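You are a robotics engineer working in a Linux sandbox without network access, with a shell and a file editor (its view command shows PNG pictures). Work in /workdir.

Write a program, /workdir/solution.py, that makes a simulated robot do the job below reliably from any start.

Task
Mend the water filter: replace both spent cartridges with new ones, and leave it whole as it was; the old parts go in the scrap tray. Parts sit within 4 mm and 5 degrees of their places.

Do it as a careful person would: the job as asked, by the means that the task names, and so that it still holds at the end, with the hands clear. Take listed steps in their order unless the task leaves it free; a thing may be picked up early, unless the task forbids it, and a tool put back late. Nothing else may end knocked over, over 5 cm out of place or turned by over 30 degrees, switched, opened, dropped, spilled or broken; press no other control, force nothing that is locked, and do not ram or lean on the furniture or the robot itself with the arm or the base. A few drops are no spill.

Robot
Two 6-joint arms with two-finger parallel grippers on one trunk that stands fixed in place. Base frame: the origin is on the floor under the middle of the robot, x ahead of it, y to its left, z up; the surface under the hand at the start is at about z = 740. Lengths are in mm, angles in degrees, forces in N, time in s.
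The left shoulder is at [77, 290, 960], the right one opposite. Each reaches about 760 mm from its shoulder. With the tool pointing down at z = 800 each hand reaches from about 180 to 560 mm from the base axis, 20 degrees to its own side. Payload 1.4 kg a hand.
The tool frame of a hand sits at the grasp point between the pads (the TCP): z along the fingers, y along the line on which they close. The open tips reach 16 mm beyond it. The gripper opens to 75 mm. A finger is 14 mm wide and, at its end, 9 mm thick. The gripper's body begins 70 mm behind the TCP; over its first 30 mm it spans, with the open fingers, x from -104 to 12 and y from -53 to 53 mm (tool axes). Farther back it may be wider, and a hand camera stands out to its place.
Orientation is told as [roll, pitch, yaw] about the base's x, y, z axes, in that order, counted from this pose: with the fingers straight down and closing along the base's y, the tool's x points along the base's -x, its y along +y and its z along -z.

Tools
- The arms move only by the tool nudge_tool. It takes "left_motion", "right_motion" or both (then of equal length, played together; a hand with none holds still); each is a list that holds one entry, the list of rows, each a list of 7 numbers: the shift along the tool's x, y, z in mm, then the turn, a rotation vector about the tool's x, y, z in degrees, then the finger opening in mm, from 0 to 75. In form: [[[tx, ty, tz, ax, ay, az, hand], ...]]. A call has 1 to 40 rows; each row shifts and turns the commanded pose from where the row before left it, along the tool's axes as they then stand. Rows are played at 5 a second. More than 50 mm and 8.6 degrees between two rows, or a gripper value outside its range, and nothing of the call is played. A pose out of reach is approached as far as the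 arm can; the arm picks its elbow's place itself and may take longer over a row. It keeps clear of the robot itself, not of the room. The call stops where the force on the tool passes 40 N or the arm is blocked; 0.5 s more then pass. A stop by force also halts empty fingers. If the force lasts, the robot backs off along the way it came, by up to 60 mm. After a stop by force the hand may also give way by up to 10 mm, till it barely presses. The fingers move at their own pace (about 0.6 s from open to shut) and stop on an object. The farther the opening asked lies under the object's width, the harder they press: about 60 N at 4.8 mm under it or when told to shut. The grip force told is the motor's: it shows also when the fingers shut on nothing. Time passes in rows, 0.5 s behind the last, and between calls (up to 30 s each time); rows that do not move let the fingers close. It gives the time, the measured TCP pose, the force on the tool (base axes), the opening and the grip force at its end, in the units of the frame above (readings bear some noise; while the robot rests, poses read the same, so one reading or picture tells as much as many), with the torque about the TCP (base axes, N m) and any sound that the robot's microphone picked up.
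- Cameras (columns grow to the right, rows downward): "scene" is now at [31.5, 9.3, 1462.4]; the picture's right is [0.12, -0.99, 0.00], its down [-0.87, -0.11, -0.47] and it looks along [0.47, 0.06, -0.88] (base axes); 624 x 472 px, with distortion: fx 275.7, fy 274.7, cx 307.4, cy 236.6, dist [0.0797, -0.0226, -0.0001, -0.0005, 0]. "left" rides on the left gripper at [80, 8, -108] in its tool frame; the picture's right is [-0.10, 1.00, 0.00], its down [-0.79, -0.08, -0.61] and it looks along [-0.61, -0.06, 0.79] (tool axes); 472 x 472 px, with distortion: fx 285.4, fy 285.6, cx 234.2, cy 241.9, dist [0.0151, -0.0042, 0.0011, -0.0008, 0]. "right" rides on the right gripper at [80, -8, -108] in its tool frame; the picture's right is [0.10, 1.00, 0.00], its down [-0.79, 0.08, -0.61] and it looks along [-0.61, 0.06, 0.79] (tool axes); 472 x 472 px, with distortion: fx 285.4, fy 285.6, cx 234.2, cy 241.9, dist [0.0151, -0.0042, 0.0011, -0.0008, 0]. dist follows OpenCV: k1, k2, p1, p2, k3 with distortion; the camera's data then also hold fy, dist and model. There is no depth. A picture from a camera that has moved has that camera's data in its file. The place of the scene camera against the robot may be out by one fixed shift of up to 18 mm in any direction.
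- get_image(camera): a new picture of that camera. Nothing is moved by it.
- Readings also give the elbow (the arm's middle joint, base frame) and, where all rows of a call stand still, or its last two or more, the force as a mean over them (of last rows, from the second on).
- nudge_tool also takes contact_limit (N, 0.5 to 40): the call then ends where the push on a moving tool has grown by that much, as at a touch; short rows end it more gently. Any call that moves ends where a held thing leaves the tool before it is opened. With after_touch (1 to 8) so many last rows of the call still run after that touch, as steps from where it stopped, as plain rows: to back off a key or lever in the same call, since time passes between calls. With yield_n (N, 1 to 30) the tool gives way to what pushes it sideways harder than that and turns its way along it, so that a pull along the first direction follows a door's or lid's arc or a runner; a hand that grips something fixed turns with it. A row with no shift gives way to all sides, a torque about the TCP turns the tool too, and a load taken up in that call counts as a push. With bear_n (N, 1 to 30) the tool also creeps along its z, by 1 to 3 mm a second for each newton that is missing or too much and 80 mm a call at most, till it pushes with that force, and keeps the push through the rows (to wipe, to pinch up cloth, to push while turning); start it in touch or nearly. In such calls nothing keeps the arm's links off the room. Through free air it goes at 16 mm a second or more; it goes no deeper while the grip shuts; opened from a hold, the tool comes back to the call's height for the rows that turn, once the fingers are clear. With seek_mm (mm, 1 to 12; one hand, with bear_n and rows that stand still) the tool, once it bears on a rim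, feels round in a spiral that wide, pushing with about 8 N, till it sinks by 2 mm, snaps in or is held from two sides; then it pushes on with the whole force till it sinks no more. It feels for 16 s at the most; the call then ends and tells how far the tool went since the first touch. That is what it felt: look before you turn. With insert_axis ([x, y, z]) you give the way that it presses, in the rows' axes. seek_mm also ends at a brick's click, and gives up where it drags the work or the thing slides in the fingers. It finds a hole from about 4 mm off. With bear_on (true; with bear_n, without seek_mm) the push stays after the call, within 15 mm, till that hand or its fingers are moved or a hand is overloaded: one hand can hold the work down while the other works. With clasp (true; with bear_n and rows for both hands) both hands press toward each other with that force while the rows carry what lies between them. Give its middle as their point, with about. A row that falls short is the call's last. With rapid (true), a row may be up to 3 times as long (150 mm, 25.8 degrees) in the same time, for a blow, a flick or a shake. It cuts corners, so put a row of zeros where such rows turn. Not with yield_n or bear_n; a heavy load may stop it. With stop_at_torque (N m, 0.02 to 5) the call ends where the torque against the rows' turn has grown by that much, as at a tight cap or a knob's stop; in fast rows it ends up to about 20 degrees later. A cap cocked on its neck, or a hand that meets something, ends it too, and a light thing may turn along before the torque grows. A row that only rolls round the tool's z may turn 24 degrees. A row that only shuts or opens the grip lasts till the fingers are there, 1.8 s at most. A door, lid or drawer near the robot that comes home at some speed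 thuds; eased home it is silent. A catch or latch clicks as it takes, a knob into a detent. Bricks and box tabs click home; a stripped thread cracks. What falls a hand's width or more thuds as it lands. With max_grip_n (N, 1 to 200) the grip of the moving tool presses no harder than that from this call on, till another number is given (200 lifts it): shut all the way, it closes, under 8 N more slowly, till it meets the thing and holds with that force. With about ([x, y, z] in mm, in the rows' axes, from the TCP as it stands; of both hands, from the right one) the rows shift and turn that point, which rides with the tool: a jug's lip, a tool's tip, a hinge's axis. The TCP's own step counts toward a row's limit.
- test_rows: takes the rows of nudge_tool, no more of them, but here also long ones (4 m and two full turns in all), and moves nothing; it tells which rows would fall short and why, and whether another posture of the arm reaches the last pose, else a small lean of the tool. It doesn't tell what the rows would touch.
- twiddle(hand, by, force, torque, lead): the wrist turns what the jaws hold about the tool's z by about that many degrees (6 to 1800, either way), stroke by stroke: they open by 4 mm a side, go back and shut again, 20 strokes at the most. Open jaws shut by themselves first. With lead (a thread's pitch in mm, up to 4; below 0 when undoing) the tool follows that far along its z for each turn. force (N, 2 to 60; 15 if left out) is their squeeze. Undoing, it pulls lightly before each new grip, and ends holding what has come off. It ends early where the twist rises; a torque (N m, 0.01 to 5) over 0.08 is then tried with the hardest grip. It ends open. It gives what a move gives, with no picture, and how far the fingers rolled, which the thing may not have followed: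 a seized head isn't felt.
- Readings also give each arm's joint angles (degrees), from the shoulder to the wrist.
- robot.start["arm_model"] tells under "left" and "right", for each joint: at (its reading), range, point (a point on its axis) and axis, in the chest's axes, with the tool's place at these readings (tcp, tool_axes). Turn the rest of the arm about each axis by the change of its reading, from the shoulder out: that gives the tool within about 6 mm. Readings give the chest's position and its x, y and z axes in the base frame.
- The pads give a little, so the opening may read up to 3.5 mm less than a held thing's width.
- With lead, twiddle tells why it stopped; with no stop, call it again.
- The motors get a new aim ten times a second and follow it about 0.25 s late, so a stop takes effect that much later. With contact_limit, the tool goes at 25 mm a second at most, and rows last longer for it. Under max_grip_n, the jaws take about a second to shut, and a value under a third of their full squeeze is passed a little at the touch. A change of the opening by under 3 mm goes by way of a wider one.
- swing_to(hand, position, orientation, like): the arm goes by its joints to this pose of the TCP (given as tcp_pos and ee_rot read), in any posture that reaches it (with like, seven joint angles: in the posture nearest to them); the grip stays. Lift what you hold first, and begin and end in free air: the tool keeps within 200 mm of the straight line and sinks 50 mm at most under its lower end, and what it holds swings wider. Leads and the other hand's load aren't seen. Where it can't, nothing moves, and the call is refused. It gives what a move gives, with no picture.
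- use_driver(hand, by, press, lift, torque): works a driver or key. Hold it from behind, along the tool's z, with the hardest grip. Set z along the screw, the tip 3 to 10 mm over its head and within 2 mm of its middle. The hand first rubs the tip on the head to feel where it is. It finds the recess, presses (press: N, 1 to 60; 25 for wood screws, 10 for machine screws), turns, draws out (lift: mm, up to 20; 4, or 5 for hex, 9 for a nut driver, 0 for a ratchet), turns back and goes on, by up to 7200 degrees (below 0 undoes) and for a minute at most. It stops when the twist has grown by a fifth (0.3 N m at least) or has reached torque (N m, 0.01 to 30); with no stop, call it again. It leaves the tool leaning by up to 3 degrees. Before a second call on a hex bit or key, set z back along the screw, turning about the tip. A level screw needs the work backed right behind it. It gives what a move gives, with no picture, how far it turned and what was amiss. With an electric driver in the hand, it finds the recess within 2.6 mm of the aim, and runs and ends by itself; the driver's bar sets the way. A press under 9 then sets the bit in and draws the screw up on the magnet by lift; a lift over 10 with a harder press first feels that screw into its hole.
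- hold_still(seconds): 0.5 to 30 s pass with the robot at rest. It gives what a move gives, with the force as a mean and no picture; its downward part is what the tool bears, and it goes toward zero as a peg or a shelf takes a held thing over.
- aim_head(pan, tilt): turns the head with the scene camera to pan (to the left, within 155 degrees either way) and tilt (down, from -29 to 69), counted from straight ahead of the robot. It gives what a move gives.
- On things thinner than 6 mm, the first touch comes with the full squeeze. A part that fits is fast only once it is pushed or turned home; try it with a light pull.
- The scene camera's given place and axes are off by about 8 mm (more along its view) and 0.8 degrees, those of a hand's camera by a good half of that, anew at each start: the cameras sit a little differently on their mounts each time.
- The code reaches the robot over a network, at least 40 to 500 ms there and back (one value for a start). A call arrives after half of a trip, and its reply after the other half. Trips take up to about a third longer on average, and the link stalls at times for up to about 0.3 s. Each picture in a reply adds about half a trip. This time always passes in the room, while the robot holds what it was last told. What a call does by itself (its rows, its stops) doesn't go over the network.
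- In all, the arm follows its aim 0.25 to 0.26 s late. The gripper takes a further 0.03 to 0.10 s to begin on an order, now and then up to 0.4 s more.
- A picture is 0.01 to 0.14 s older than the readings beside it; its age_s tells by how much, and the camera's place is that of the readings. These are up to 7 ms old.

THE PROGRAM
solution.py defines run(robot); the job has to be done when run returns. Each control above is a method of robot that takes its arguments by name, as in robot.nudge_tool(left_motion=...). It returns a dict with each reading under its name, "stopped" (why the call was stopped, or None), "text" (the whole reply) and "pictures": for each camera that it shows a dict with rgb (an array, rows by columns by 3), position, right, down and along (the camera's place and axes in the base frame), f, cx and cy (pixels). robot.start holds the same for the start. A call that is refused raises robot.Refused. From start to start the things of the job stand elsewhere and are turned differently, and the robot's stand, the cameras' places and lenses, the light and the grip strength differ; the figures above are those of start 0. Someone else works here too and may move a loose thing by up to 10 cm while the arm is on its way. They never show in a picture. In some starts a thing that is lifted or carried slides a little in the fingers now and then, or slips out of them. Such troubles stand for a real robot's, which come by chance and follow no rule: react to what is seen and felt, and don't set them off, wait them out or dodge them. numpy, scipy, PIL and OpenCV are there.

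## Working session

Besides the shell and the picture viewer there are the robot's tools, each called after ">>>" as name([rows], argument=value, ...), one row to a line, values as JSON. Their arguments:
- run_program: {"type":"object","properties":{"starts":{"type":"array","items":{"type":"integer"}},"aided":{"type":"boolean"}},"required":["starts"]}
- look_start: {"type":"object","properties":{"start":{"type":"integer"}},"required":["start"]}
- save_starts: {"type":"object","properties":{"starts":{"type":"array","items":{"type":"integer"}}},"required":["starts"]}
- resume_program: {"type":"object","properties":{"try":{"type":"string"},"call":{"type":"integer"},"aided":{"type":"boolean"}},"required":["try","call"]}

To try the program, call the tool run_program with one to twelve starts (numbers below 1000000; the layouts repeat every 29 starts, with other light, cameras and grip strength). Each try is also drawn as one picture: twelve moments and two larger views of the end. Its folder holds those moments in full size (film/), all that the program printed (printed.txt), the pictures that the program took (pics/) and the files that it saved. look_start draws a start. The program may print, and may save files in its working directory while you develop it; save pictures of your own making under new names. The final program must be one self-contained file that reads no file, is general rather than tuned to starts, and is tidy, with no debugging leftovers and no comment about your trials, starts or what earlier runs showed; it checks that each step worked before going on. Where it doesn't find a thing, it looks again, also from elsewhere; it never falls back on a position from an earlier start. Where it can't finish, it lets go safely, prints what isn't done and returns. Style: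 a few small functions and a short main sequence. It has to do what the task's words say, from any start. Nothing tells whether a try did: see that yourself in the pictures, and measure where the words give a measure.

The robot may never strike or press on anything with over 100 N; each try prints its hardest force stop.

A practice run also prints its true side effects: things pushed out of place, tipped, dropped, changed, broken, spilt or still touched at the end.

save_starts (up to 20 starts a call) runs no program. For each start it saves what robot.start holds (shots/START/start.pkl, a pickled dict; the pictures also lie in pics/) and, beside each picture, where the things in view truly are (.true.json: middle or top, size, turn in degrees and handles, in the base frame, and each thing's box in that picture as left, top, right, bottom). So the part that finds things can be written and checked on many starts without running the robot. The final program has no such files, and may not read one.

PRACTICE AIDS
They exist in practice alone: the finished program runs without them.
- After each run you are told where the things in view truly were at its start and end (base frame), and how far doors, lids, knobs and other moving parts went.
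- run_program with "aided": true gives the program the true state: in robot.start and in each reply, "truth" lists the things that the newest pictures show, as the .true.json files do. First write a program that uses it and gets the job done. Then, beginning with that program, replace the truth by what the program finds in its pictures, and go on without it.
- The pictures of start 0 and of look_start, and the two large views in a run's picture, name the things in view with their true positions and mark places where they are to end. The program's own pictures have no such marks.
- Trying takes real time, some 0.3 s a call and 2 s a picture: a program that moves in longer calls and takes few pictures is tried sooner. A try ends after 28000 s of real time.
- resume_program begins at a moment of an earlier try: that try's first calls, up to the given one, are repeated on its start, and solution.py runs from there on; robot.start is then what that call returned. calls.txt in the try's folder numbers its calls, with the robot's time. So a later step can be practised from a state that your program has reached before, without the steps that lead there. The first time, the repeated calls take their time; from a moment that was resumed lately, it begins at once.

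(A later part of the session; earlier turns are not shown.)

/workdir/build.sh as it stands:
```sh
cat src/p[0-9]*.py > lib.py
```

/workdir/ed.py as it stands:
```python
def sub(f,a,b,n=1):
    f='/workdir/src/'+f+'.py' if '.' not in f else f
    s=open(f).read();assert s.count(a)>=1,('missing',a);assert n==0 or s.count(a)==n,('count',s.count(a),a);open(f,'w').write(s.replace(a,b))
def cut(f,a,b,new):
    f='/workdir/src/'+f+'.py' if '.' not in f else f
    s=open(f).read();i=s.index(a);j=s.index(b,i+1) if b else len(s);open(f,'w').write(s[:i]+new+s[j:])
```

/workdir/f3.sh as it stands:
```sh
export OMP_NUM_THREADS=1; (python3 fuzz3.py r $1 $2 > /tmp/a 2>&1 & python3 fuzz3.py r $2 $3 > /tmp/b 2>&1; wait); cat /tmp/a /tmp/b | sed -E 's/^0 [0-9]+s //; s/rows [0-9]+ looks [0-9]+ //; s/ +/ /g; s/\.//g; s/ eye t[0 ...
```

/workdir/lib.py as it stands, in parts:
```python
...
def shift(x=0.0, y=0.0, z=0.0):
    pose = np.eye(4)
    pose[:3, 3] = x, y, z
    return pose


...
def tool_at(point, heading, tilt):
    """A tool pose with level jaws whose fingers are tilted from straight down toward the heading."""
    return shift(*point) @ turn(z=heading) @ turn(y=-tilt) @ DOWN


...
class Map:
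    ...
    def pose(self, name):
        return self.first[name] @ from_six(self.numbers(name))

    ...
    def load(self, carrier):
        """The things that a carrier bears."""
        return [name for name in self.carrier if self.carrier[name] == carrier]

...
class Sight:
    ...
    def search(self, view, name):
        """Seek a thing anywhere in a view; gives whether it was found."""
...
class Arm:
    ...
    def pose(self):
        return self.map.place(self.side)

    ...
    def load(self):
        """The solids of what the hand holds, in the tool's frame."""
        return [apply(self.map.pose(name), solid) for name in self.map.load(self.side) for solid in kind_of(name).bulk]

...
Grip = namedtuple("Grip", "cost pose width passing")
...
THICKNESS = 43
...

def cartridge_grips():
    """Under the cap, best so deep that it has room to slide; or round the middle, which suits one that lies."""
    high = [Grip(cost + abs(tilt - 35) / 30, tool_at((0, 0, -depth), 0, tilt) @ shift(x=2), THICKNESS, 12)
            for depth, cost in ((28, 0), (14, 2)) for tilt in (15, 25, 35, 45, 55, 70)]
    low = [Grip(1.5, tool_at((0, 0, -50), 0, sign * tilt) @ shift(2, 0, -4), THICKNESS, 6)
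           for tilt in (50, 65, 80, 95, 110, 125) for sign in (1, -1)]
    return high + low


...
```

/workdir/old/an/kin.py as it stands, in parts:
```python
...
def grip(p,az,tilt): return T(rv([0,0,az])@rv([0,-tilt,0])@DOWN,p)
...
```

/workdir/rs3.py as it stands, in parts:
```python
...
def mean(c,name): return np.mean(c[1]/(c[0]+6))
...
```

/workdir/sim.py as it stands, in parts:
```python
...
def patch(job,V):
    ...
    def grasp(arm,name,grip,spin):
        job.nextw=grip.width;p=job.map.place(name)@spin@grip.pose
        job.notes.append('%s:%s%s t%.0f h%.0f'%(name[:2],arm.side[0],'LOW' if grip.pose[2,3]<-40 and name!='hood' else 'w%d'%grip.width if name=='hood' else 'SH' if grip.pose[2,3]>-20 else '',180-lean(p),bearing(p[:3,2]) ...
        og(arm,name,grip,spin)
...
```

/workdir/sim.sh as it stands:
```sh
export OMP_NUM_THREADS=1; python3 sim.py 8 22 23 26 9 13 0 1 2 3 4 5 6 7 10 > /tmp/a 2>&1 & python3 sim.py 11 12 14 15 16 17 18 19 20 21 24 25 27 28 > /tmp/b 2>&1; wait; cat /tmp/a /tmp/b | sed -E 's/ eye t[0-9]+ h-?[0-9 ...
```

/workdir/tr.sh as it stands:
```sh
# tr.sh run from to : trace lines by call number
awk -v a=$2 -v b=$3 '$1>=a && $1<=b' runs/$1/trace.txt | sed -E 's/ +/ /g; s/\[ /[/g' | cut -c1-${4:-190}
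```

```bash
cd /workdir; python3 fin.py 039 040 041 | awk '{printf "%s %s; ", $1, $NF}'; echo; cat mv.py; for s in 196 200 204; do echo $s; python3 mv.py 042_start$s 'water filter'; done
```

```text
039_start170 0/0; 039_start171 0/0; 039_start172 0/0; 039_start173 0/0; 039_start174 0/0; 039_start175 0/0; 039_start176 0/0; 039_start177 0/0; 039_start178 3/2; 039_start179 0/0; 039_start180 0/0; 039_start181 0/0; 040_start182 0/0; 040_start183 0/0; 040_start184 0/0; 040_start185 0/0; 040_start186 0/0; 040_start187 0/0; 040_start188 0/0; 040_start189 0/0; 040_start190 0/0; 040_start191 0/0; 040_start192 0/0; 040_start193 0/0; 041_start104 0/0; 041_start107 0/0; 041_start125 0/0; 041_start133 1/0; 041_start135 0/0; 041_start138 4/2; 041_start145 0/0; 041_start146 0/0; 041_start192 0/0; 041_start45 0/0; 041_start55 0/0; 041_start89 0/0; 
"""when did things truly move: mv.py run name"""
import pickle,sys,numpy as np
L=pickle.load(open(f'runs/{sys.argv[1]}/log.pkl','rb'));last=None
for k,(n,kw,r) in enumerate(L):
    t=[t for t in r.get('truth') or [] if t['name']==sys.argv[2]]
    if t:
        v=(t[0]['centre'],t[0]['yaw'],t[0]['tilt'])
        if v!=last: print(k,n,v)
        last=v
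196
0 start ([505.0, 62.0, 828.0], -88.0, 0)
115 nudge_tool ([504.0, 62.0, 828.0], -87.0, 0)
116 nudge_tool ([500.0, 61.0, 828.0], -85.0, 0)
200
0 start ([400.0, 67.0, 828.0], -77.0, 0)
83 nudge_tool ([399.0, 66.0, 828.0], -76.0, 0)
84 nudge_tool ([396.0, 64.0, 828.0], -74.0, 0)
204
0 start ([487.0, 25.0, 828.0], -103.0, 0)
99 nudge_tool ([485.0, 25.0, 828.0], -101.0, 0)
```

```bash
cd /workdir; sh tr.sh 042_start204 88 125 150; echo; sh tr.sh 042_start204 222 262 150
```

```text
 88 194 =look left hod try ERR hood(-3,-6,0|0) tray(0,-5,-0|-1)
 88 194 scrap spent 2
 88 194 pick spent 2
 89 210 =travel (250,420,1040 t10 h30) l miss [-1.7 -1.1 0.9] [-0.5 0.1 0.1] F[-3 -1 -2] w74.9
 89 210 grasp right spent 2 (497,81,841 t55 h16) grip (-1,0,-30 t55 h0)
 90 212 =jaws 62 F[-1 0 0] w62.2
 91 219 =travel (434,63,887 t55 h16) r miss [-2.1 -0.7 -6.9] [0.2 0.8 -0.8] F[-1 1 -2] w62.2
 92 220 =move (434,63,887 t55 h16) r miss [-0.5 -0.7 -1.2] [0. 0.2 -0.3] F[-2 -3 -1] w62.2
 92 220 =settle r miss [-0.5 -0.7 -1.2] [0. 0.2 -0.3] F[-2 -3 -1] w62.2
 93 220 =look right fir let ERR spent2(-3,-2,-2|-4) leaflet(7,-2,0|2)
 94 223 =move (469,72,861 t55 h16) r miss [1.2 -0.1 -2.4] [0.1 0.3 0.1] F[1 1 -1] w62.2
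 94 223 =settle r miss [1.2 -0.1 -2.4] [0.1 0.3 0.1] F[1 1 -1] w62.2
 95 223 =look right fir let ERR spent2(-3,-2,-2|-4) leaflet(7,-1,0|2)
 96 226 =move (496,80,841 t55 h16) r miss [-0.4 0.6 -0.8] [-0.1 0.3 0.2] F[1 2 0] w62.2
 96 226 =settle r miss [-0.4 0.6 -0.8] [-0.1 0.3 0.2] F[1 2 0] w62.2
 97 227 =jaws 0 F[-1 -1 0] w42.4
 98 229 =move (495,80,865 t55 h16) r miss [-0.6 -0.3 -21.3] [-0.1 1.1 -0.3] F[4 2 -8] w42.4
 99 232 !! None pop 
 99 232 =move (495,80,895 t55 h16) r miss [5.3 3.5 13.8] [-0.3 -1.9 1.4] F[-2 -2 -1] w42.4
100 232 =look right sp2(-7,-5,2|10)[in hand [3.4 0.7 -32.7] l12] let fr2 ERR spent2(-7,-4,1|11) leaflet(5,-1,0|2)
101 242 =travel (471,-155,846 t5 h-177) r miss [1.2 2.1 -0.8] [-0.4 0.1 0. ] F[5 1 -1] w42.4
102 247 =travel (328,3,961 t40 h-48) l miss [1. 0.3 -1.4] [0.3 0.3 0.6] F[0 0 0] w74.9
103 248 =move (471,-155,846 t5 h-177) r miss [-1. -0.4 -3.1] [-0.1 0.3 0.1] F[1 0 -2] w42.4
103 248 =settle r miss [-1. -0.4 -3.1] [-0.1 0.3 0.1] F[1 0 -2] w42.4
104 248 =look right sp1 sp2(1,-1,-1|1)[in hand [4.2 1.1 -33.1] l51] try ERR spent1(-4,-3,2|1) spent2(-3,-4,8|-10)
105 248 =look left fir(-2,-1,0|0) sp2(1,2,-1|0)[in hand [3.8 0.7 -33.1] l51] hod try let ERR spent2(-1,-1,7|-10) hood(-3,-4,0|0) leaflet(6,-1,0|2)
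106 252 =move (471,-154,806 t4 h-174) r miss [2.4 -1.1 -2. ] [-0.2 -0.4 0.1] F[1 1 0] w42.4
108 255 =settle r miss [0.2 -0.2 -1.1] [-0. -0.1 0. ] F[-2 -1 -2] w42.4
109 255 =look right sp2(8,-0,-19|15)[in hand [-7.7 0.5 -29. ] l65] try ERR spent2(-1,-1,-2|5)
110 255 =look left fir sp2[in hand [-7.7 0.2 -29.2] l65] try let ERR spent2(-1,-0,-2|5) leaflet(6,-1,0|2)
110 255 TROUBLE tray is not where it was
110 255 recover 
115 263 =jaws 0 F[-1 -1 0] w42.7
116 265 =move (473,-155,844 t4 h-175) r miss [1.4 0.8 3. ] [-0.2 -0.6 -0.1] F[3 0 -1] w42.7
116 265 scrap spent 2
117 265 =look right sp1 sp2(1,0,-1|1)[in hand [-8.9 -0. -30.2] l64] try ERR spent2(1,-1,-2|5)
118 271 =travel (250,420,1040 t10 h30) l miss [-1.3 -3.7 0.7] [-0. 0.4 -0.2] F[-1 -2 -2] w74.9
119 274 =travel (465,-155,857 t11 h5) r miss [0.7 0.6 1.2] [-0.1 -0.4 -0.1] F[1 0 0] w42.7
120 279 =travel (327,4,961 t40 h-48) l miss [-0.1 2.7 -1.1] [0.2 0.6 0.3] F[-1 0 0] w74.9
121 280 =move (465,-155,857 t11 h5) r miss [-0.7 -0.5 0. ] [0. 0.1 -0. ] F[-3 0 -1] w42.7
121 280 =settle r miss [-0.7 -0.5 0. ] [0. 0.1 -0. ] F[-3 0 -1] w42.7
122 280 =look right sp1 sp2(2,-0,-0|1)[in hand [-9. -0.1 -30.3] l50] try ERR spent2(2,-1,-2|5)
123 280 =look left fir sp2[in hand [-8.9 0. -30.4] l49] try let ERR spent2(2,-1,-2|4) leaflet(5,-1,0|2)
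124 284 =move (465,-154,817 t9 h3) r miss [1.2 -0.1 -1.1] [-0.2 -0.2 0. ] F[4 2 -1] w42.7

222 474 =look right fir let fr2(-0,-0,-2|2)[in hand [-0.1 0.3 -25.3] l2] ERR 
223 474 =look left fir sp1 hod try let fr2[in hand [-0.1 0.4 -25.1] l2] ERR hood(-3,-5,0|1)
224 477 =move (495,81,867 t45 h-12) r miss [-0.4 2.4 6.9] [-0.3 -0.4 0.3] F[4 7 1] w42.5
231 488 =settle r miss [0.7 -0.6 -2.8] [0.3 -0. -0. ] F[3 4 -1] w42.5
232 488 =look right fir let fr2(0,-0,-3|1)[in hand [0.4 0.3 -22. ] l1] ERR fresh2(0,-0,-0|-4)
233 488 =look left fir sp1 hod try let fr2[in hand [0.4 0.4 -21.9] l1] ERR hood(-3,-5,0|1) fresh2(-0,-0,-1|-4)
234 491 =move (495,81,870 t47 h-12) r miss [0.4 1.7 7.7] [-0.6 -0. 0.6] F[1 2 0] w42.5
238 497 =settle r miss [0.1 -0.6 0.4] [-0. 0. 0.] F[-4 -6 -2] w42.5
239 499 =move (495,81,856 t47 h-12) r miss [1.5 0.1 1. ] [0.2 -0.3 0.1] F[5 7 1] w42.5
240 500 =push 5 z853.5 F[1 1 3] w42.5
241 502 =push 9 z847.2 F[3 7 9] w42.5
242 503 !! None snap 
242 503 =push 13 z841.6 F[1 2 12] w42.5
243 505 =push 0 z848.4 F[6 6 3] w42.5
243 505 release fresh 2 at [493.9 81.7 870.3] lean 1
244 507 =jaws 56 F[1 0 0] w56.6
245 509 =move (443,91,891 t47 h-13) r miss [-0.1 2.8 5.1] [-0.7 -0.3 0.4] F[2 3 2] w56.6
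246 509 =look right fir(-2,1,-0|0) let(-2,1,0|0) fr2(4,-1,-0|4) ERR 
247 509 =look left fir hod try let fr2 ERR hood(-2,-5,0|2)
247 509 mount fresh 2 [array([5.7, 0.3, 3.1])]
247 509 TROUBLE fresh 2 does not sit right
247 509 recover 
251 514 install 
251 514 pick fresh 2
252 524 =travel (250,-420,1040 t10 h-30) r miss [-1.8 2.3 2.9] [-0.1 -0.4 0.3] F[-1 2 -1] w56.6
252 524 grasp left fresh 2 (495,81,841 t32 h-28) grip (-2,0,-29 t35 h0)
253 526 =jaws 62 F[0 0 0] w62.2
254 530 =travel (458,102,909 t32 h-28) l miss [-4.7 -4. -2.5] [-0.3 0.5 0.2] F[-1 0 -1] w62.2
255 531 =move (458,102,909 t32 h-28) l miss [-0.9 -1.9 0.4] [0. -0. 0.2] F[-2 1 -1] w62.2
255 531 =settle l miss [-0.9 -1.9 0.4] [0. -0. 0.2] F[-2 1 -1] w62.2
256 531 =look left fir sp1 try let fr2 ERR 
257 534 =move (479,90,871 t32 h-28) l miss [-3.1 -0.6 -1.9] [0.2 0.4 0.3] F[-2 2 -1] w62.2
259 537 =settle l miss [-1.1 -0.6 -0.2] [0.1 0.1 0.1] F[-2 0 0] w62.2
260 537 =look left fir sp1 try let fr2 ERR 
261 540 =move (495,81,841 t32 h-29) l miss [-0.3 -0.3 1.7] [-0.1 0. -0.2] F[0 0 0] w62.2
261 540 =settle l miss [-0.3 -0.3 1.7] [-0.1 0. -0.2] F[0 0 0] w62.2
262 542 =jaws 0 F[-2 0 0] w42.6
```

```bash
cd /workdir; cat > pull.py <<'E'
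"""pulls of spent cartridges: grip and what the filter did"""
import pickle,glob,re,sys,numpy as np,collections
R=collections.defaultdict(list)
for f in sorted(sum([glob.glob('runs/%s*/trace.txt'%a) for a in sys.argv[1:]],[])):
    T=open(f).read().split('\n');L=None
    for i,l in enumerate(T):
        m=re.search(r'grasp (\w+) spent \d \((\S+) t(\d+) h(-?\d+).* grip \((-?\d+),(-?\d+),(-?\d+) t(\d+)',l)
        if m and int(m[2].split(',')[2])>825:
            j=next((j for j in range(i,min(i+25,len(T))) if '=jaws 0 ' in T[j]),None)
            if j is None: continue
            L=L or pickle.load(open(f.replace('trace.txt','log.pkl'),'rb'));c=int(T[j].split()[0])
            def fl(k): 
                t=[t for t in L[k][2].get('truth') or [] if t['name']=='water filter'];return t[0] if t else None
            a,b=fl(c),fl(c+2)
            if not(a and b): continue
            d=np.linalg.norm(np.subtract(a['centre'],b['centre']))
            first=[x for x in T[j:j+5] if '=move' in x][0];z=float(re.search(r'miss \[\s*\S+\s+\S+\s+(\S+?)\s*\]',first)[1])
            R[(int(m[7])<-20,int(m[8]))].append((d,z,f[5:-10],m[2],m[4]))
for k in sorted(R):
    v=R[k];print(k,len(v),'moved',[(x[2],round(x[0]),x[3],x[4]) for x in v if x[0]>1.5],'stuck',sum(x[1]<-12 for x in v))
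E
python3 pull.py 02 03 04
```

```text
(False, 15) 86 moved [] stuck 0
(False, 25) 36 moved [] stuck 0
(False, 35) 138 moved [] stuck 1
(False, 45) 11 moved [('021_start55', 2, '390,130,855', '58'), ('025_start91', 2, '528,91,854', '43')] stuck 3
(False, 55) 13 moved [('021_start51', 3, '487,128,854', '32'), ('023_start62', 3, '527,95,855', '28'), ('024_start75', 2, '462,-47,855', '42'), ('024_start80', 4, '495,121,854', '32'), ('032_start120', 4, '528,93,854', '28'), ('033_start138', 4, '497,117,854', '32'), ('038_start149', 2, '530,97,854', '28'), ('038_start167', 2, '496,122,854', '32'), ('039_start178', 3, '526,96,854', '29'), ('041_start138', 4, '497,118,854', '33')] stuck 11
(False, 70) 10 moved [] stuck 10
(True, 15) 10 moved [] stuck 0
(True, 25) 1 moved [] stuck 0
(True, 35) 6 moved [] stuck 1
(True, 45) 1 moved [] stuck 0
(True, 55) 5 moved [('042_start196', 5, '501,121,840', '31'), ('042_start200', 5, '381,129,840', '43'), ('042_start204', 2, '497,81,841', '16')] stuck 4
(True, 70) 1 moved [] stuck 1
```

```bash
cd /workdir; python3 - <<'E'
from ed import *
sub('p8','''Grip(cost + abs(tilt - 35) / 30, tool_at((0, 0, -depth)''','''Grip(cost + (tilt - 32) ** 2 / 400, tool_at((0, 0, -depth)''')
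sub('p8','((28, 0), (14, 2))','((28, 0), (21, 0.4), (14, 0.9))')
sub('sim.py',"""'SH' if grip.pose[2,3]>-20 else ''""","""'SH' if grip.pose[2,3]>-20 else 'M' if grip.pose[2,3]>-26 else ''""")
E
sh build.sh; sh sim.sh | cut -c1-200
```

```text
Still running in the background as job /tmp/bash_jobs.1000/545592e9b45c (pid 9855).
```

```bash
cat /tmp/bash_jobs.1000/545592e9b45c/stdout
```

```text
8 38s 1135 ho:rw59 60>60| sp:rSH 25 E>25| sp:r 35 E>15| fr:l 35 E>35| fr:l 45 E>45| ho:rw59 60 E>60|
22 34s 1129 ho:rw59 60>60| sp:lM 35 E>35| sp:r 55 E>5| fr:l 35 E>35| fr:lLOW 17 E>65| ho:rw59 60 E>60|
23 32s 1085 ho:rw59 50>50| sp:rSH 25 E>25| sp:r 35 E>15| fr:l 35 E>35| fr:lLOW 21 E>65| ho:rw59 50 E>50|
26 23s 1105 ho:rw59 40>40| sp:rSH 25 E>25| sp:rM 35 E>15| fr:l 35 E>35| fr:l 45 E>45| ho:rw59 40 E>40|
9 33s 1085 ho:rw59 40>40| sp:r 15 E>35| sp:r 35 E>15| fr:l 35 E>35| fr:l 25 E>25| ho:rw59 40 E>40|
13 40s 1132 ho:rw59 30>30| sp:r 15 E>35| sp:r 35 E>15| fr:l 35 E>35| fr:l 35 E>35| ho:rw59 30 E>30|
0 87s 1226 ho:rw13 30>30| sp:r 15 E>35| sp:r 35 E>15| fr:r 35 E>35| fr:lLOW 20 fr:r 84 E>15| ho:rw13 30 E>30|
1 59s 1198 ho:rw59 60>60| sp:rSH 25 E>25| sp:r 35 E>15| fr:l 35 E>35| fr:lLOW 35 fr:rSH 66 E>45| ho:rw59 60 E>60|
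2 66s 1183 ho:rw59 30>30| sp:r 15 E>35| sp:r 35 E>15| fr:l 35 E>35| fr:lLOW 19 fr:rSH 67 E>25| ho:rw59 30 E>30|
3 70s 1194 ho:rw59 30>30| sp:r 15 E>35| sp:r 35 E>15| fr:l 35 E>35| fr:lLOW 36 fr:r 62 E>35| ho:rw59 30 E>30|
4 36s 1086 ho:rw59 60>60| sp:r 55 E>5| sp:r 55 E>5| fr:l 35 E>35| fr:l 35 E>35| ho:rw59 60 E>60|
5 50s 1103 ho:rw59 20>20| sp:r 15 E>35| sp:r 25 E>25| fr:l 35 E>35| fr:l 35 E>35| ho:rw59 20 E>20|
6 40s 1072 ho:rw59 40>40| sp:rSH 25 E>25| sp:r 35 E>15| fr:l 35 E>35| fr:l 25 E>25| ho:rw59 40 E>40|
7 28s 1101 ho:rw59 40>40| sp:r 15 E>35| sp:r 35 E>15| fr:l 35 E>35| fr:l 35 E>35| ho:rw59 40 E>40|
10 32s 1126 ho:rw59 30>30| sp:rM 35 E>15| sp:r 45 E>5| fr:l 35 E>35| fr:r 35 E>35| ho:rw59 30 E>30|
11 40s 1070 ho:rw59 30>30| sp:r 15 E>35| sp:r 35 E>15| fr:l 35 E>35| fr:l 25 E>25| ho:rw59 30 E>30|
12 39s 1102 ho:rw59 50>50| sp:rSH 25 E>25| sp:r 35 E>15| fr:l 35 E>35| fr:l 45 E>45| ho:rw59 50 E>50|
14 41s 1102 ho:rw59 20>20| sp:r 15 E>35| sp:r 25 E>25| fr:l 35 E>35| fr:l 25 E>25| ho:rw59 20 E>20|
15 31s 1088 ho:rw59 30>30| sp:rSH 35 E>15| sp:r 35 E>15| fr:l 35 E>35| fr:l 35 E>35| ho:rw59 30 E>30|
16 35s 1122 ho:rw59 40>40| sp:r 15 E>35| sp:r 35 E>15| fr:l 35 E>35| fr:l 25 E>25| ho:rw59 40 E>40|
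17 43s 1089 ho:rw59 30>30| sp:rM 35 E>15| sp:r 45 E>5| fr:r 35 E>35| fr:l 35 E>35| ho:rw59 30 E>30|
18 47s 1175 ho:rw59 30>30| sp:r 15 E>35| sp:rM 25 E>37| fr:l 35 E>35| fr:lLOW 19 fr:rSH 67 E>25| ho:rw59 30 E>30|
19 34s 1100 ho:rw13 40>40| sp:r 15 E>35| sp:r 35 E>15| fr:l 35 E>35| fr:l 25 E>25| ho:rw13 40 E>40|
20 43s 1142 ho:rw59 30>30| sp:r 15 E>35| sp:r 25 E>25| fr:l 35 E>35| fr:lLOW 29 E>65| ho:rw59 30 E>30|
21 66s 1195 ho:rw59 30>30| sp:rSH 35 E>15| sp:r 35 E>15| fr:l 35 E>35| fr:lLOW 42 fr:r 62 E>35| ho:rw59 30 E>30|
24 34s 1072 ho:rw59 30>30| sp:r 15 E>35| sp:r 35 E>15| fr:l 35 E>35| fr:l 25 E>25| ho:rw59 30 E>30|
25 37s 1113 ho:rw13 30>30| sp:r 15 E>35| sp:r 35 E>15| fr:l 35 E>35| fr:l 35 E>35| ho:rw13 30 E>30|
27 44s 1119 ho:rw59 30>30| sp:r 15 E>35| sp:rSH 15 E>47| fr:l 35 E>35| fr:r 35 E>35| ho:rw59 30 E>30|
28 41s 1076 ho:rw59 30>30| sp:r 15 E>35| sp:r 35 E>15| fr:l 35 E>35| fr:l 35 E>35| ho:rw59 30 E>30|
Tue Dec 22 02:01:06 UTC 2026
```

```bash
cd /workdir; python3 - <<'E'
from ed import *
sub('p8','((28, 0), (21, 0.4), (14, 0.9))','((28, 0), (14, 0.9))')
E
sh build.sh; export OMP_NUM_THREADS=1; (python3 sim.py 22 4 26 17 > /tmp/a 2>&1 & python3 sim.py 10 18 8 1 > /tmp/b 2>&1; wait); cat /tmp/a /tmp/b | sed -E 's/ eye t[0-9]+ h-?[0-9]+/ E/g; s/ h-?[0-9]+//g; s/ l[0-9]+\|/|/g; s/\([-0-9,]+\)//g; s/rows //; s/looks [0-9]+ //; s/ -> t/>/g; s/ t/ /g' | cut -c1-250; uptime
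```

```text
22 24s 1092 ho:rw59 60>60| sp:rSH 55 E>5| sp:r 55 E>5| fr:l 35 E>35| fr:lLOW 17 E>65| ho:rw59 60 E>60|
4 29s 1086 ho:rw59 60>60| sp:r 55 E>5| sp:r 55 E>5| fr:l 35 E>35| fr:l 35 E>35| ho:rw59 60 E>60|
26 30s 1103 ho:rw59 40>40| sp:rSH 25 E>25| sp:r 35 E>15| fr:l 35 E>35| fr:l 45 E>45| ho:rw59 40 E>40|
17 39s 1087 ho:rw59 30>30| sp:rSH 35 E>15| sp:r 45 E>5| fr:r 35 E>35| fr:l 35 E>35| ho:rw59 30 E>30|
10 25s 1134 ho:rw59 30>30| sp:rSH 35 E>15| sp:r 45 E>5| fr:l 35 E>35| fr:r 35 E>35| ho:rw59 30 E>30|
18 56s 1176 ho:rw59 30>30| sp:r 15 E>35| sp:rSH 25 E>37| fr:l 35 E>35| fr:lLOW 19 fr:rSH 67 E>25| ho:rw59 30 E>30|
8 37s 1135 ho:rw59 60>60| sp:rSH 25 E>25| sp:r 35 E>15| fr:l 35 E>35| fr:l 45 E>45| ho:rw59 60 E>60|
1 95s 1198 ho:rw59 60>60| sp:rSH 25 E>25| sp:r 35 E>15| fr:l 35 E>35| fr:lLOW 35 fr:rSH 66 E>45| ho:rw59 60 E>60|
 02:04:55 up  9:27,  0 users,  load average: 1.35, 1.70, 2.62
```

```bash
cd /workdir; python3 - <<'E'
import pickle
L=pickle.load(open('runs/042_start204/log.pkl','rb'))
for k in range(96,112):
    n,kw,r=L[k]
    t=[(t['centre'],t['tilt'],t['yaw']) for t in r.get('truth') or [] if t['name']=='spent cartridge']
    print(k,n,r.get('right_tcp_pos'),r.get('right_ee_rot'),t)
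E
python3 - <<'E'
import cv2,numpy as np
I=[cv2.imread('/workdir/runs/042_start204/ov/%03d.jpg'%k) for k in (100,104,105,109)]
cv2.imwrite('/workdir/v/a.png',np.vstack([np.hstack(I[:2]),np.hstack(I[2:])]))
E
```

```text
96 nudge_tool [492.4, 93.7, 862.0] [11.6, -58.0, 6.3] [([508.0, 82.0, 826.0], 4, -103.0), ([458.0, -223.0, 766.0], 90, -98.0)]
97 nudge_tool [492.5, 93.3, 862.2] [11.4, -58.1, 6.4] [([508.0, 83.0, 826.0], 4, -103.0), ([458.0, -223.0, 766.0], 90, -98.0)]
98 nudge_tool [492.1, 93.2, 865.6] [10.6, -57.1, 7.4] [([508.0, 82.0, 826.0], 3, -103.0), ([458.0, -223.0, 766.0], 90, -98.0)]
99 nudge_tool [497.6, 95.5, 931.6] [14.7, -59.6, 3.1] [([515.0, 86.0, 894.0], 1, -104.0), ([458.0, -223.0, 766.0], 90, -98.0)]
100 get_image None None [([515.0, 86.0, 894.0], 1, -104.0), ([458.0, -223.0, 766.0], 90, -98.0)]
101 nudge_tool [479.3, -143.2, 846.8] [3.2, 1.0, -2.3] [([470.0, -151.0, 831.0], 60, -106.0), ([458.0, -223.0, 766.0], 90, -98.0)]
102 nudge_tool [479.1, -143.5, 846.8] [3.2, 1.0, -2.3] [([470.0, -150.0, 831.0], 60, -106.0), ([458.0, -223.0, 766.0], 90, -98.0)]
103 nudge_tool [477.1, -145.7, 844.3] [2.8, 1.2, -2.4] [([467.0, -152.0, 829.0], 61, -106.0), ([458.0, -223.0, 766.0], 90, -98.0)]
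104 get_image None None [([467.0, -152.0, 829.0], 61, -106.0), ([458.0, -223.0, 766.0], 90, -98.0)]
105 get_image None None [([468.0, -152.0, 829.0], 61, -106.0), ([458.0, -223.0, 766.0], 90, -98.0)]
106 nudge_tool [479.0, -146.3, 806.7] [2.9, 0.1, -1.8] [([470.0, -153.0, 791.0], 60, -106.0), ([458.0, -223.0, 766.0], 90, -98.0)]
107 nudge_tool [478.4, -146.5, 806.9] [2.8, 0.2, -1.9] [([470.0, -153.0, 792.0], 60, -106.0), ([458.0, -223.0, 766.0], 90, -98.0)]
108 nudge_tool [476.7, -145.4, 807.5] [2.7, 0.4, -1.7] [([468.0, -154.0, 792.0], 60, -105.0), ([458.0, -223.0, 766.0], 90, -98.0)]
109 get_image None None [([468.0, -154.0, 792.0], 60, -105.0), ([458.0, -223.0, 766.0], 90, -98.0)]
110 get_image None None [([469.0, -154.0, 792.0], 60, -105.0), ([458.0, -223.0, 766.0], 90, -98.0)]
111 hold_still [476.8, -145.3, 807.6] [2.7, 0.4, -1.7] [([469.0, -154.0, 792.0], 60, -106.0), ([458.0, -223.0, 766.0], 90, -98.0)]
```

View /workdir/v/a.png

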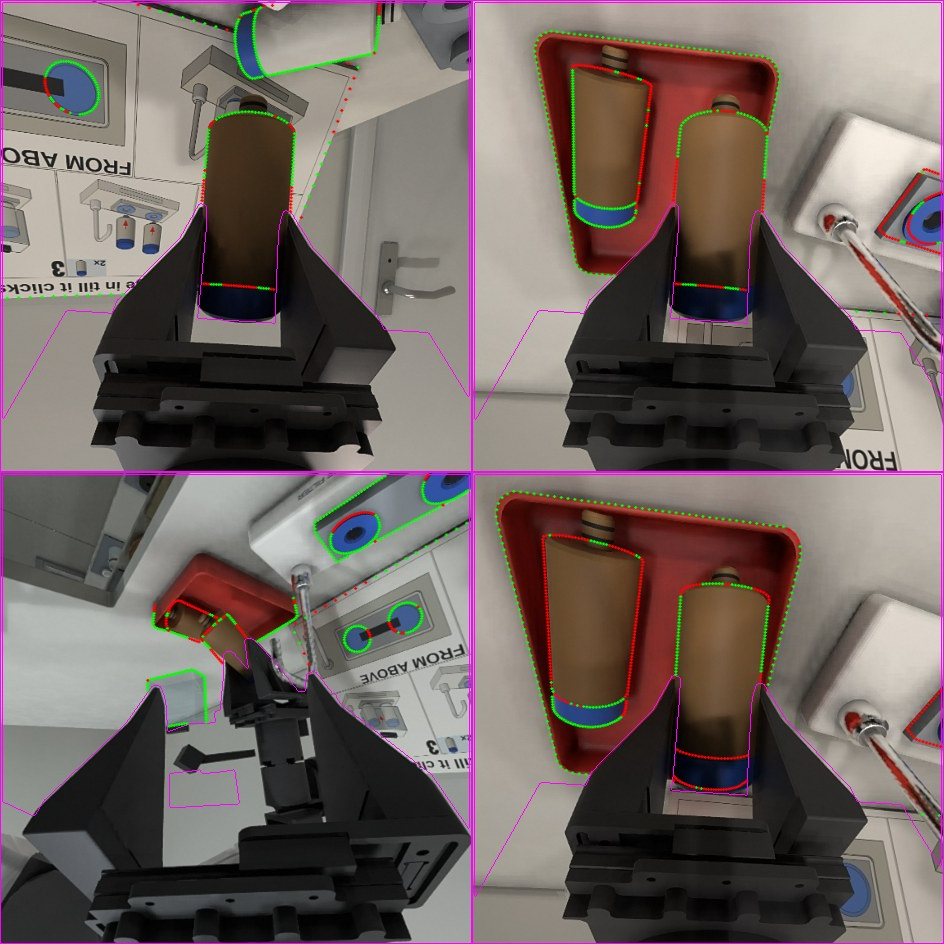

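```bash
cd /workdir; cat hb.sh hb.py; cat src/p3.py
```

```text
export OMP_NUM_THREADS=1
i=0; for r in "$@"; do i=$((i+1)); if [ $((i%2)) = 1 ]; then A="$A $r"; else B="$B $r"; fi; done
python3 hb.py a $A & python3 hb.py b $B; wait
python3 - <<'F'
import pickle,numpy as np
np.set_printoptions(precision=2,suppress=True,linewidth=200)
R=pickle.load(open('/tmp/hb_a.pkl','rb'))+pickle.load(open('/tmp/hb_b.pkl','rb'))
for kind in ('hood','spent','fresh'):
  for own in (1,0):
    X=[r for r in R if r[2].startswith(kind) and r[3]==own]
    print(kind,own,len(X),'seen %.2f'%np.mean([r[4] for r in X]),'q',np.percentile([r[5] for r in X],[5,25,50,90]),'best',np.percentile([r[6] for r in X],[5,25,50]),'tilt',np.percentile([abs(r[8]) for r in X],[50,90,98]))
X=[r for r in R if r[9] and r[2][0]!='s']
for kind in 'fh':
    Y=[r for r in X if r[2][0]==kind]
    print(kind,len(Y),'lateral',np.percentile([np.hypot(*r[7][:2]) for r in Y],[50,75,90,100]),'z',np.percentile([abs(r[7][2]) for r in Y],[50,90,100]),'tilt',np.percentile([abs(r[8]) for r in Y],[50,90,100]))
print([(r[0][4:].replace('start',''),r[1],r[2][0],r[7].round(1).tolist(),round(r[8],1)) for r in X if np.hypot(*r[7][:2])>2.8 or abs(r[8])>2])
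F
"""in-hand errors at each look, replayed"""
from bench import *
def one(run):
    info={};of=lib.fit;ofo=Sight.follow;cur=[None,[]]
    def fit(view,guess,looks,others,doubt,reach):
        f=of(view,guess,looks,others,doubt,reach);cur[1].append(quality(f,looks));return f
    def follow(s,v,n):
        cur[1]=[];r=ofo(s,v,n)
        if s.map.carrier[n]: info[len(G.rob.log)-1]=(cur[1][0],max(cur[1]))
        return r
    lib.fit,Sight.follow=fit,follow
    try: rows=bench(run)
    finally: lib.fit,Sight.follow=of,ofo
    L=pickle.load(open(f'runs/{run}/log.pkl','rb'));out=[]
    for k,c,seen,car,E,d in rows:
        for t in car:
            if car[t] in SIDES and t in E and 'filter' in E and k in info:
                e=E[t][0]-E['filter'][0]*(1,1,0);z=[x for x in L[k][2]['truth'] if x['name']=='water filter'][0]['centre']
                last=L[k+1][0]!='get_image' and not any(x[0]=='get_image' for x in L[k+1:k+5])
                out.append((run,k,t,car[t]==c,t in seen,*info[k],e,E[t][1],last and 'filter' in seen and c!=car[t]))
    return out
if __name__=='__main__':
    tag=sys.argv[1];R=[]
    for run in sys.argv[2:]: R+=one(run)
    pickle.dump(R,open(f'/tmp/hb_{tag}.pkl','wb'))
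# ---------------------------------------------------------------- pictures

CONTRAST = {"blue": (-1, 0, 1), "red": (1, -1, 0), "brown": (0, 0, 0), "black": (-0.33, -0.34, -0.33),
            "grey": (-0.33, -0.34, -0.33), "white": (0, 0, 0), "clear": (-1.5, 0.8, 0.5)}
COLOURS = list(CONTRAST)
PALE = [COLOURS.index("white"), COLOURS.index("clear")]
BLUR = 0.4
Fit = namedtuple("Fit", "pose information vector shown agreed")


def camera_pose(picture):
    pose = shift(*picture["position"])
    pose[:3, :3] = Rotation.from_matrix(np.c_[picture["right"], picture["down"], picture["along"]]).as_matrix()
    return pose


def colour_masks(image):
    """Which of the colours each pixel may be."""
    red, green, blue = np.moveaxis(np.log(image + 0.03), 2, 0)
    light, plain, reddish = image.mean(2), np.abs(blue - red) < 0.33, red - green > 0.6
    masks = {"blue": blue - red > 0.33, "red": reddish, "black": (light < 0.4) & ~reddish,
             "brown": (red - blue > 0.05) & (red - green < 0.55) & (light < 0.75), "white": plain & (light > 0.4),
             "grey": plain & (blue - red > 0.02) & (light < 0.85), "clear": light > 0}
    return np.array([masks[colour] for colour in COLOURS])


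def contrast(change, colours):
    """How plainly a change of colour, from outside to inside, marks the edge of solids of these colours."""
    ways = np.array(list(CONTRAST.values()))[colours, None]
    return np.where(ways.any(2), (change * ways).sum(2), norm(change, axis=2) / 1.8)


class View:
    """A picture with its colours scaled so that the table is about 1, 1, 1."""

    def __init__(self, camera, picture):
        self.camera, self.told = camera, camera_pose(picture)
        self.focal = np.array([picture["f"], picture.get("fy", picture["f"])])
        self.centre = np.array([picture["cx"], picture["cy"]])
        self.dist = np.array(picture.get("dist", np.zeros(5)), float)
        rgb = picture["rgb"].astype(np.float32)
        light = rgb.mean(2)
        self.image = cv2.GaussianBlur(rgb / np.median(rgb[light >= np.percentile(light, 70)], 0), (0, 0), 0.7)
        self.masks = colour_masks(self.image)
        self.hidden = np.pad(np.zeros_like(light, np.uint8)[3:-3, 3:-3], 3, constant_values=1)

    def project(self, points):
        """The pixels of points in the camera's frame."""
        flat = points[..., :2] / np.maximum(points[..., 2:], 5)
        square = np.minimum((flat ** 2).sum(-1, keepdims=True), 2.5)
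        k1, k2, p1, p2 = self.dist[:4]
        skew = np.array([p2, p1])
        bent = flat * (1 + k1 * square + k2 * square ** 2 + 2 * (flat @ skew)[..., None]) + square * skew
        return bent * self.focal + self.centre

    def ray(self, pixel):
        """The direction, in the camera's frame, in which a pixel looks."""
        lens = np.array([[self.focal[0], 0, self.centre[0]], [0, self.focal[1], self.centre[1]], [0, 0, 1]])
        return np.r_[cv2.undistortPoints(np.array([[pixel]], float), lens, self.dist).ravel(), 1]

    def cells(self, pixels):
        """The rows and columns of pixels, kept within the picture."""
        return tuple(np.clip(pixels[:, ::-1].round().astype(int), 0, np.array(self.hidden.shape) - 1).T)

    def shows(self, colours, pixels):
        """May each pixel be of its colour?"""
        return self.masks[(colours, *self.cells(pixels))]

    def paint(self, mask, points):
        """Mark a solid, with a little rim, in a mask."""
        if points[:, 2].max() > 15:
            pixels = np.clip(self.project(points[points[:, 2] > 15]), -3000, 3000)
            hull = cv2.convexHull(pixels.round().astype(np.int32))
            cv2.fillConvexPoly(mask, hull, 1)
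            cv2.polylines(mask, [hull], True, 1, 3)


def layered(view, pose, looks, others, hidden):
    """The solids of a thing, each with its colour and the mask of what is hidden at its depth."""
    solids = [(apply(pose, corners), k) for k, (corners, _) in enumerate(looks)]
    solids += [(points, None) for points in others]
    hidden, layers = hidden.copy(), [None] * len(looks)
    for points, k in sorted(solids, key=lambda solid: norm(solid[0], axis=1).max()):
        if k is not None:
            layers[k] = (looks[k][0], COLOURS.index(looks[k][1]), hidden.copy())
        if all(layers):
            return layers
        if k is None or looks[k][1] != "clear":
            view.paint(hidden, points)


def unclear(pose, corners, colour, spots):
    """Which spots lie in the shadow under a dark solid, or on a top face seen so flat that it mirrors the room."""
    top, eye = corners[:, 2].max(), -pose[:3, 3] @ pose[:3, :3]
    flat = -0.05 < (eye[2] - top) / norm(eye - corners[0]) < 0.28
    return flat & (spots[:, 2] > top - 0.1) | (colour not in PALE) & (spots[:, 2] == 0)


def outline(view, pose, layers):
    """The visible outline of a thing: points on it, their normals in the picture, their colours and solids."""
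    found = [(np.zeros((0, 3)), np.zeros((0, 2)), np.zeros(0, int), np.zeros(0, int))]
    for index, (corners, colour, hidden) in enumerate(layers):
        points = apply(pose, corners)
        if points[:, 2].min() < 15:
            continue
        flat = points[:, :2] / points[:, 2:] * view.focal
        ring = cv2.convexHull(flat.astype(np.float32), returnPoints=False).ravel()
        ring = np.r_[ring, ring[0]]
        length = np.r_[0, np.cumsum(norm(np.diff(flat[ring], axis=0), axis=1))]
        along = np.arange(1, length[-1], max(2.5, length[-1] / 150))
        edge = np.searchsorted(length, along) - 1
        first, second = ring[edge], ring[edge + 1]
        part = (along - length[edge]) / (length[edge + 1] - length[edge])
        part = part * points[first, 2] / (part * points[first, 2] + (1 - part) * points[second, 2])
        spots = corners[first] + (corners[second] - corners[first]) * part[:, None]
        normals = (flat[second] - flat[first])[:, ::-1] * (1, -1)
        normals /= norm(normals, axis=1)[:, None]
        free = (hidden[view.cells(view.project(apply(pose, spots)))] == 0) & ~unclear(pose, corners, colour, spots)
        found.append((spots[free], normals[free], np.full(free.sum(), colour), np.full(free.sum(), index)))
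    return [np.concatenate(column) for column in zip(*found)]


def edges(view, pixels, normals, colours, reach):
    """How far out along each normal the picture's edge of that colour lies, and how plain it is (0 to 1)."""
    steps = np.arange(-reach - 1, reach + 1.01, 0.5)
    lines = (pixels[:, None] + normals[:, None] * steps[:, None]).astype(np.float32)
    profile = cv2.remap(view.image, lines, None, cv2.INTER_LINEAR, borderMode=cv2.BORDER_REPLICATE)
    slope = contrast(profile[:, :-2] - profile[:, 2:], colours)
    before, here, after, steps = slope[:, :-2], slope[:, 1:-1], slope[:, 2:], steps[2:-2]
    peaks = np.where((here >= before) & (here > after), here, 0)
    best = np.arange(len(pixels)), np.argmax(peaks * np.exp(-0.7 * (steps / reach) ** 2), 1)
    bend = np.minimum(before[best] - 2 * here[best] + after[best], -1e-6)
    offsets = steps[best[1]] + np.clip(0.25 * (before[best] - after[best]) / bend, -0.5, 0.5)
    inside = view.shows(colours, pixels + normals * (offsets - 2)[:, None])
    return offsets, np.clip((peaks[best] - 0.008) / 0.025, 0, 1) * inside


def fit(view, guess, looks, others, doubt, reach):
    """Snap a thing onto the picture's edges, from a guess with the covariance doubt.

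    Gives its pose in the camera's frame, what the picture alone says of a step from there
    (information matrix and vector), and for each solid how many outline points show and agree.
    The seventh number of the step is how far blur moves the edges of dark solids.
    """
    step, firm = np.zeros(7), block_diag(inv(doubt + np.eye(6) * 1e-4), 1 / BLUR ** 2)
    for reach in [*np.geomspace(reach, 2, 2 + int(2.5 * np.log(reach / 2))), 2]:
        pose = guess @ from_six(step[:6])
        spots, normals, colours, solids = outline(view, pose, layered(view, pose, looks, others, view.hidden))
        if len(spots) < 15:
            return Fit(pose, np.zeros((6, 6)), np.zeros(6), np.zeros(len(looks)), np.zeros(len(looks)))
        pixels = view.project(apply(pose, spots))
        offsets, plain = edges(view, pixels, normals, colours, reach)
        tried = [view.project(apply(guess @ from_six(step[:6] + small), spots)) for small in np.eye(6) * 0.1]
        slopes = np.c_[((np.array(tried) - pixels) * normals).sum(-1).T * 10, ~np.isin(colours, PALE)]
        target = offsets + slopes[:, :6] @ step[:6]
        for width in (reach, 0.3 * reach, 0.3 * reach, 0.3 * reach):
            weights = plain / (1 + ((target - slopes @ step) / width) ** 2) / (0.5 * reach) ** 2
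            matrix = (slopes.T * weights) @ slopes + firm
            step = np.linalg.solve(matrix, (slopes.T * weights) @ target)
    agree = (np.abs(target - slopes @ step) < 1) & (plain > 0.3)
    return Fit(guess @ from_six(step[:6]), inv(inv(matrix)[:6, :6]) - firm[:6, :6], firm[:6, :6] @ step[:6],
               np.bincount(solids, minlength=len(looks)), np.bincount(solids, agree, len(looks)))
```

```bash
cd /workdir; cat > ih.py <<'E'
"""in-hand tilt errors by grip, from traces"""
import re,glob,sys,collections,numpy as np
R=collections.defaultdict(list)
for f in sorted(sum([glob.glob('runs/%s*/trace.txt'%a) for a in sys.argv[1:]],[])):
    cur=None
    for l in open(f):
        m=re.search(r'grasp \w+ (spent|fresh) (\d).* grip \((-?\d+),(-?\d+),(-?\d+) t(\d+)',l)
        if m: cur=[m[1]+m[2],int(m[5]),int(m[6]),[],f[5:-10]];R[(m[1],'low' if cur[1]<-40 else 'deep' if cur[1]<-20 else 'shallow',int(m[6])>40)].append(cur)
        elif ' release ' in l or 'grasp ' in l: cur=None
        elif cur and '[in hand' in l and 'ERR' in l:
            m=re.search(cur[0]+r'\([^|]*\|(-?\d+)\)',l.split('ERR')[1]);cur[3].append(abs(int(m[1])) if m else 0)
for k in sorted(R):
    v=[c for c in R[k] if c[3]];print(k,len(v),'max>2.5: %.2f'%np.mean([max(c[3])>2.5 for c in v]),'last>2.5: %.2f'%np.mean([c[3][-1]>2.5 for c in v]),[(c[4][-3:],c[2],c[3]) for c in v if max(c[3])>4][:8])
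E
python3 ih.py 038 039 04
```

```text
('fresh', 'deep', False) 20 max>2.5: 0.00 last>2.5: 0.00 []
('fresh', 'deep', True) 4 max>2.5: 0.25 last>2.5: 0.25 []
('fresh', 'low', True) 22 max>2.5: 0.05 last>2.5: 0.05 []
('fresh', 'shallow', False) 82 max>2.5: 0.00 last>2.5: 0.00 []
('fresh', 'shallow', True) 4 max>2.5: 0.00 last>2.5: 0.00 []
('spent', 'deep', False) 17 max>2.5: 0.12 last>2.5: 0.00 [('201', 15, [6, 0, 0, 0, 0]), ('203', 15, [5, 0, 0, 0, 0])]
('spent', 'deep', True) 7 max>2.5: 0.71 last>2.5: 0.43 [('195', 55, [3, 3, 0, 7, 6]), ('196', 55, [11, 11, 11, 11]), ('204', 55, [11, 8, 11]), ('204', 55, [11, 10, 10, 5, 5, 5, 5, 4, 3, 0])]
('spent', 'shallow', False) 83 max>2.5: 0.00 last>2.5: 0.00 []
('spent', 'shallow', True) 12 max>2.5: 0.08 last>2.5: 0.00 []
```

```bash
cd /workdir; python3 - <<'E'
from ed import *
cut('p8','def cartridge_grips','    low = [','''def cartridge_grips():
    """Under the cap, best so deep that it has room to slide; or round the middle, which suits one that lies.

    In a deep grip at a large tilt, the hand would hide the cap from its camera.
    """
    high = [Grip(cost + abs(tilt - 35) / 30, tool_at((0, 0, -depth), 0, tilt) @ shift(x=2), THICKNESS, 12)
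            for depth, cost, most in ((27, 0, 45), (14, 0.9, 70)) for tilt in (15, 25, 35, 45, 55, 70) if tilt <= most]
''')
E
sh build.sh; (sh sim.sh | cut -c1-200 > /tmp/sim_after.txt; echo done >> /tmp/sim_after.txt) ; cat /tmp/sim_after.txt
```

```text
8 29s 1136 ho:rw59 60>60| sp:rSH 25 E>25| sp:r 35 E>15| fr:l 35 E>35| fr:l 45 E>45| ho:rw59 60 E>60|
22 24s 1083 ho:rw59 60>60| sp:rSH 70 E>20| sp:rSH 55 E>5| fr:l 35 E>35| fr:lLOW 17 E>65| ho:rw59 60 E>60|
23 27s 1085 ho:rw59 50>50| sp:rSH 25 E>25| sp:r 35 E>15| fr:l 35 E>35| fr:lLOW 21 E>65| ho:rw59 50 E>50|
26 23s 1103 ho:rw59 40>40| sp:rSH 25 E>25| sp:r 35 E>15| fr:l 35 E>35| fr:l 45 E>45| ho:rw59 40 E>40|
9 31s 1083 ho:rw59 40>40| sp:r 15 E>35| sp:r 35 E>15| fr:l 35 E>35| fr:l 35 E>35| ho:rw59 40 E>40|
13 28s 1132 ho:rw59 30>30| sp:r 15 E>35| sp:r 35 E>15| fr:l 35 E>35| fr:l 35 E>35| ho:rw59 30 E>30|
0 63s 1226 ho:rw13 30>30| sp:r 15 E>35| sp:r 35 E>15| fr:r 35 E>35| fr:lLOW 20 fr:r 84 E>15| ho:rw13 30 E>30|
1 59s 1206 ho:rw59 60>60| sp:rSH 25 E>25| sp:r 35 E>15| fr:l 35 E>35| fr:lLOW 35 fr:rSH 71 E>55| ho:rw59 60 E>60|
2 73s 1188 ho:rw59 30>30| sp:r 15 E>35| sp:r 35 E>15| fr:l 35 E>35| fr:lLOW 34 fr:r 62 E>35| ho:rw59 30 E>30|
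3 58s 1195 ho:rw59 30>30| sp:r 15 E>35| sp:r 35 E>15| fr:l 35 E>35| fr:lLOW 36 fr:r 62 E>35| ho:rw59 30 E>30|
4 28s 1084 ho:rw59 60>60| sp:rSH 70 E>20| sp:rSH 55 E>5| fr:l 35 E>35| fr:l 35 E>35| ho:rw59 60 E>60|
5 31s 1108 ho:rw59 20>20| sp:r 15 E>35| sp:r 35 E>15| fr:l 35 E>35| fr:l 35 E>35| ho:rw59 20 E>20|
6 27s 1081 ho:rw59 40>40| sp:r 15 E>35| sp:r 35 E>15| fr:l 35 E>35| fr:l 35 E>35| ho:rw59 40 E>40|
7 24s 1102 ho:rw59 40>40| sp:r 15 E>35| sp:r 35 E>15| fr:l 35 E>35| fr:l 35 E>35| ho:rw59 40 E>40|
10 24s 1136 ho:rw59 30>30| sp:r 15 E>35| sp:r 35 E>15| fr:l 35 E>35| fr:r 35 E>35| ho:rw59 30 E>30|
11 33s 1064 ho:rw59 30>30| sp:r 15 E>35| sp:r 35 E>15| fr:l 35 E>35| fr:r 35 E>35| ho:rw59 30 E>30|
12 34s 1101 ho:rw59 50>50| sp:rSH 25 E>25| sp:r 35 E>15| fr:l 35 E>35| fr:l 45 E>45| ho:rw59 50 E>50|
14 30s 1105 ho:rw59 20>20| sp:r 15 E>35| sp:r 35 E>15| fr:l 35 E>35| fr:l 25 E>25| ho:rw59 20 E>20|
15 27s 1089 ho:rw59 30>30| sp:rSH 35 E>15| sp:r 35 E>15| fr:l 35 E>35| fr:l 35 E>35| ho:rw59 30 E>30|
16 31s 1121 ho:rw59 40>40| sp:r 15 E>35| sp:r 35 E>15| fr:l 35 E>35| fr:l 25 E>25| ho:rw59 40 E>40|
17 30s 1086 ho:rw59 30>30| sp:rSH 35 E>15| sp:r 45 E>5| fr:r 35 E>35| fr:l 35 E>35| ho:rw59 30 E>30|
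18 48s 1183 ho:rw59 30>30| sp:r 15 E>35| sp:rSH 25 E>37| fr:l 35 E>35| fr:lLOW 19 fr:rSH 51 E>35| ho:rw59 30 E>30|
19 31s 1100 ho:rw13 40>40| sp:r 15 E>35| sp:r 35 E>15| fr:l 35 E>35| fr:l 35 E>35| ho:rw13 40 E>40|
20 40s 1146 ho:rw59 30>30| sp:r 15 E>35| sp:r 25 E>25| fr:l 35 E>35| fr:lLOW 29 E>65| ho:rw59 30 E>30|
21 56s 1195 ho:rw59 30>30| sp:rSH 35 E>15| sp:r 35 E>15| fr:l 35 E>35| fr:lLOW 42 fr:r 62 E>35| ho:rw59 30 E>30|
24 27s 1074 ho:rw59 30>30| sp:r 15 E>35| sp:r 35 E>15| fr:l 35 E>35| fr:l 35 E>35| ho:rw59 30 E>30|
25 28s 1114 ho:rw13 30>30| sp:r 15 E>35| sp:r 35 E>15| fr:l 35 E>35| fr:l 35 E>35| ho:rw13 30 E>30|
27 32s 1119 ho:rw59 30>30| sp:r 15 E>35| sp:rSH 15 E>47| fr:l 35 E>35| fr:r 35 E>35| ho:rw59 30 E>30|
28 29s 1076 ho:rw59 30>30| sp:r 15 E>35| sp:r 35 E>15| fr:l 35 E>35| fr:l 35 E>35| ho:rw59 30 E>30|
done
```

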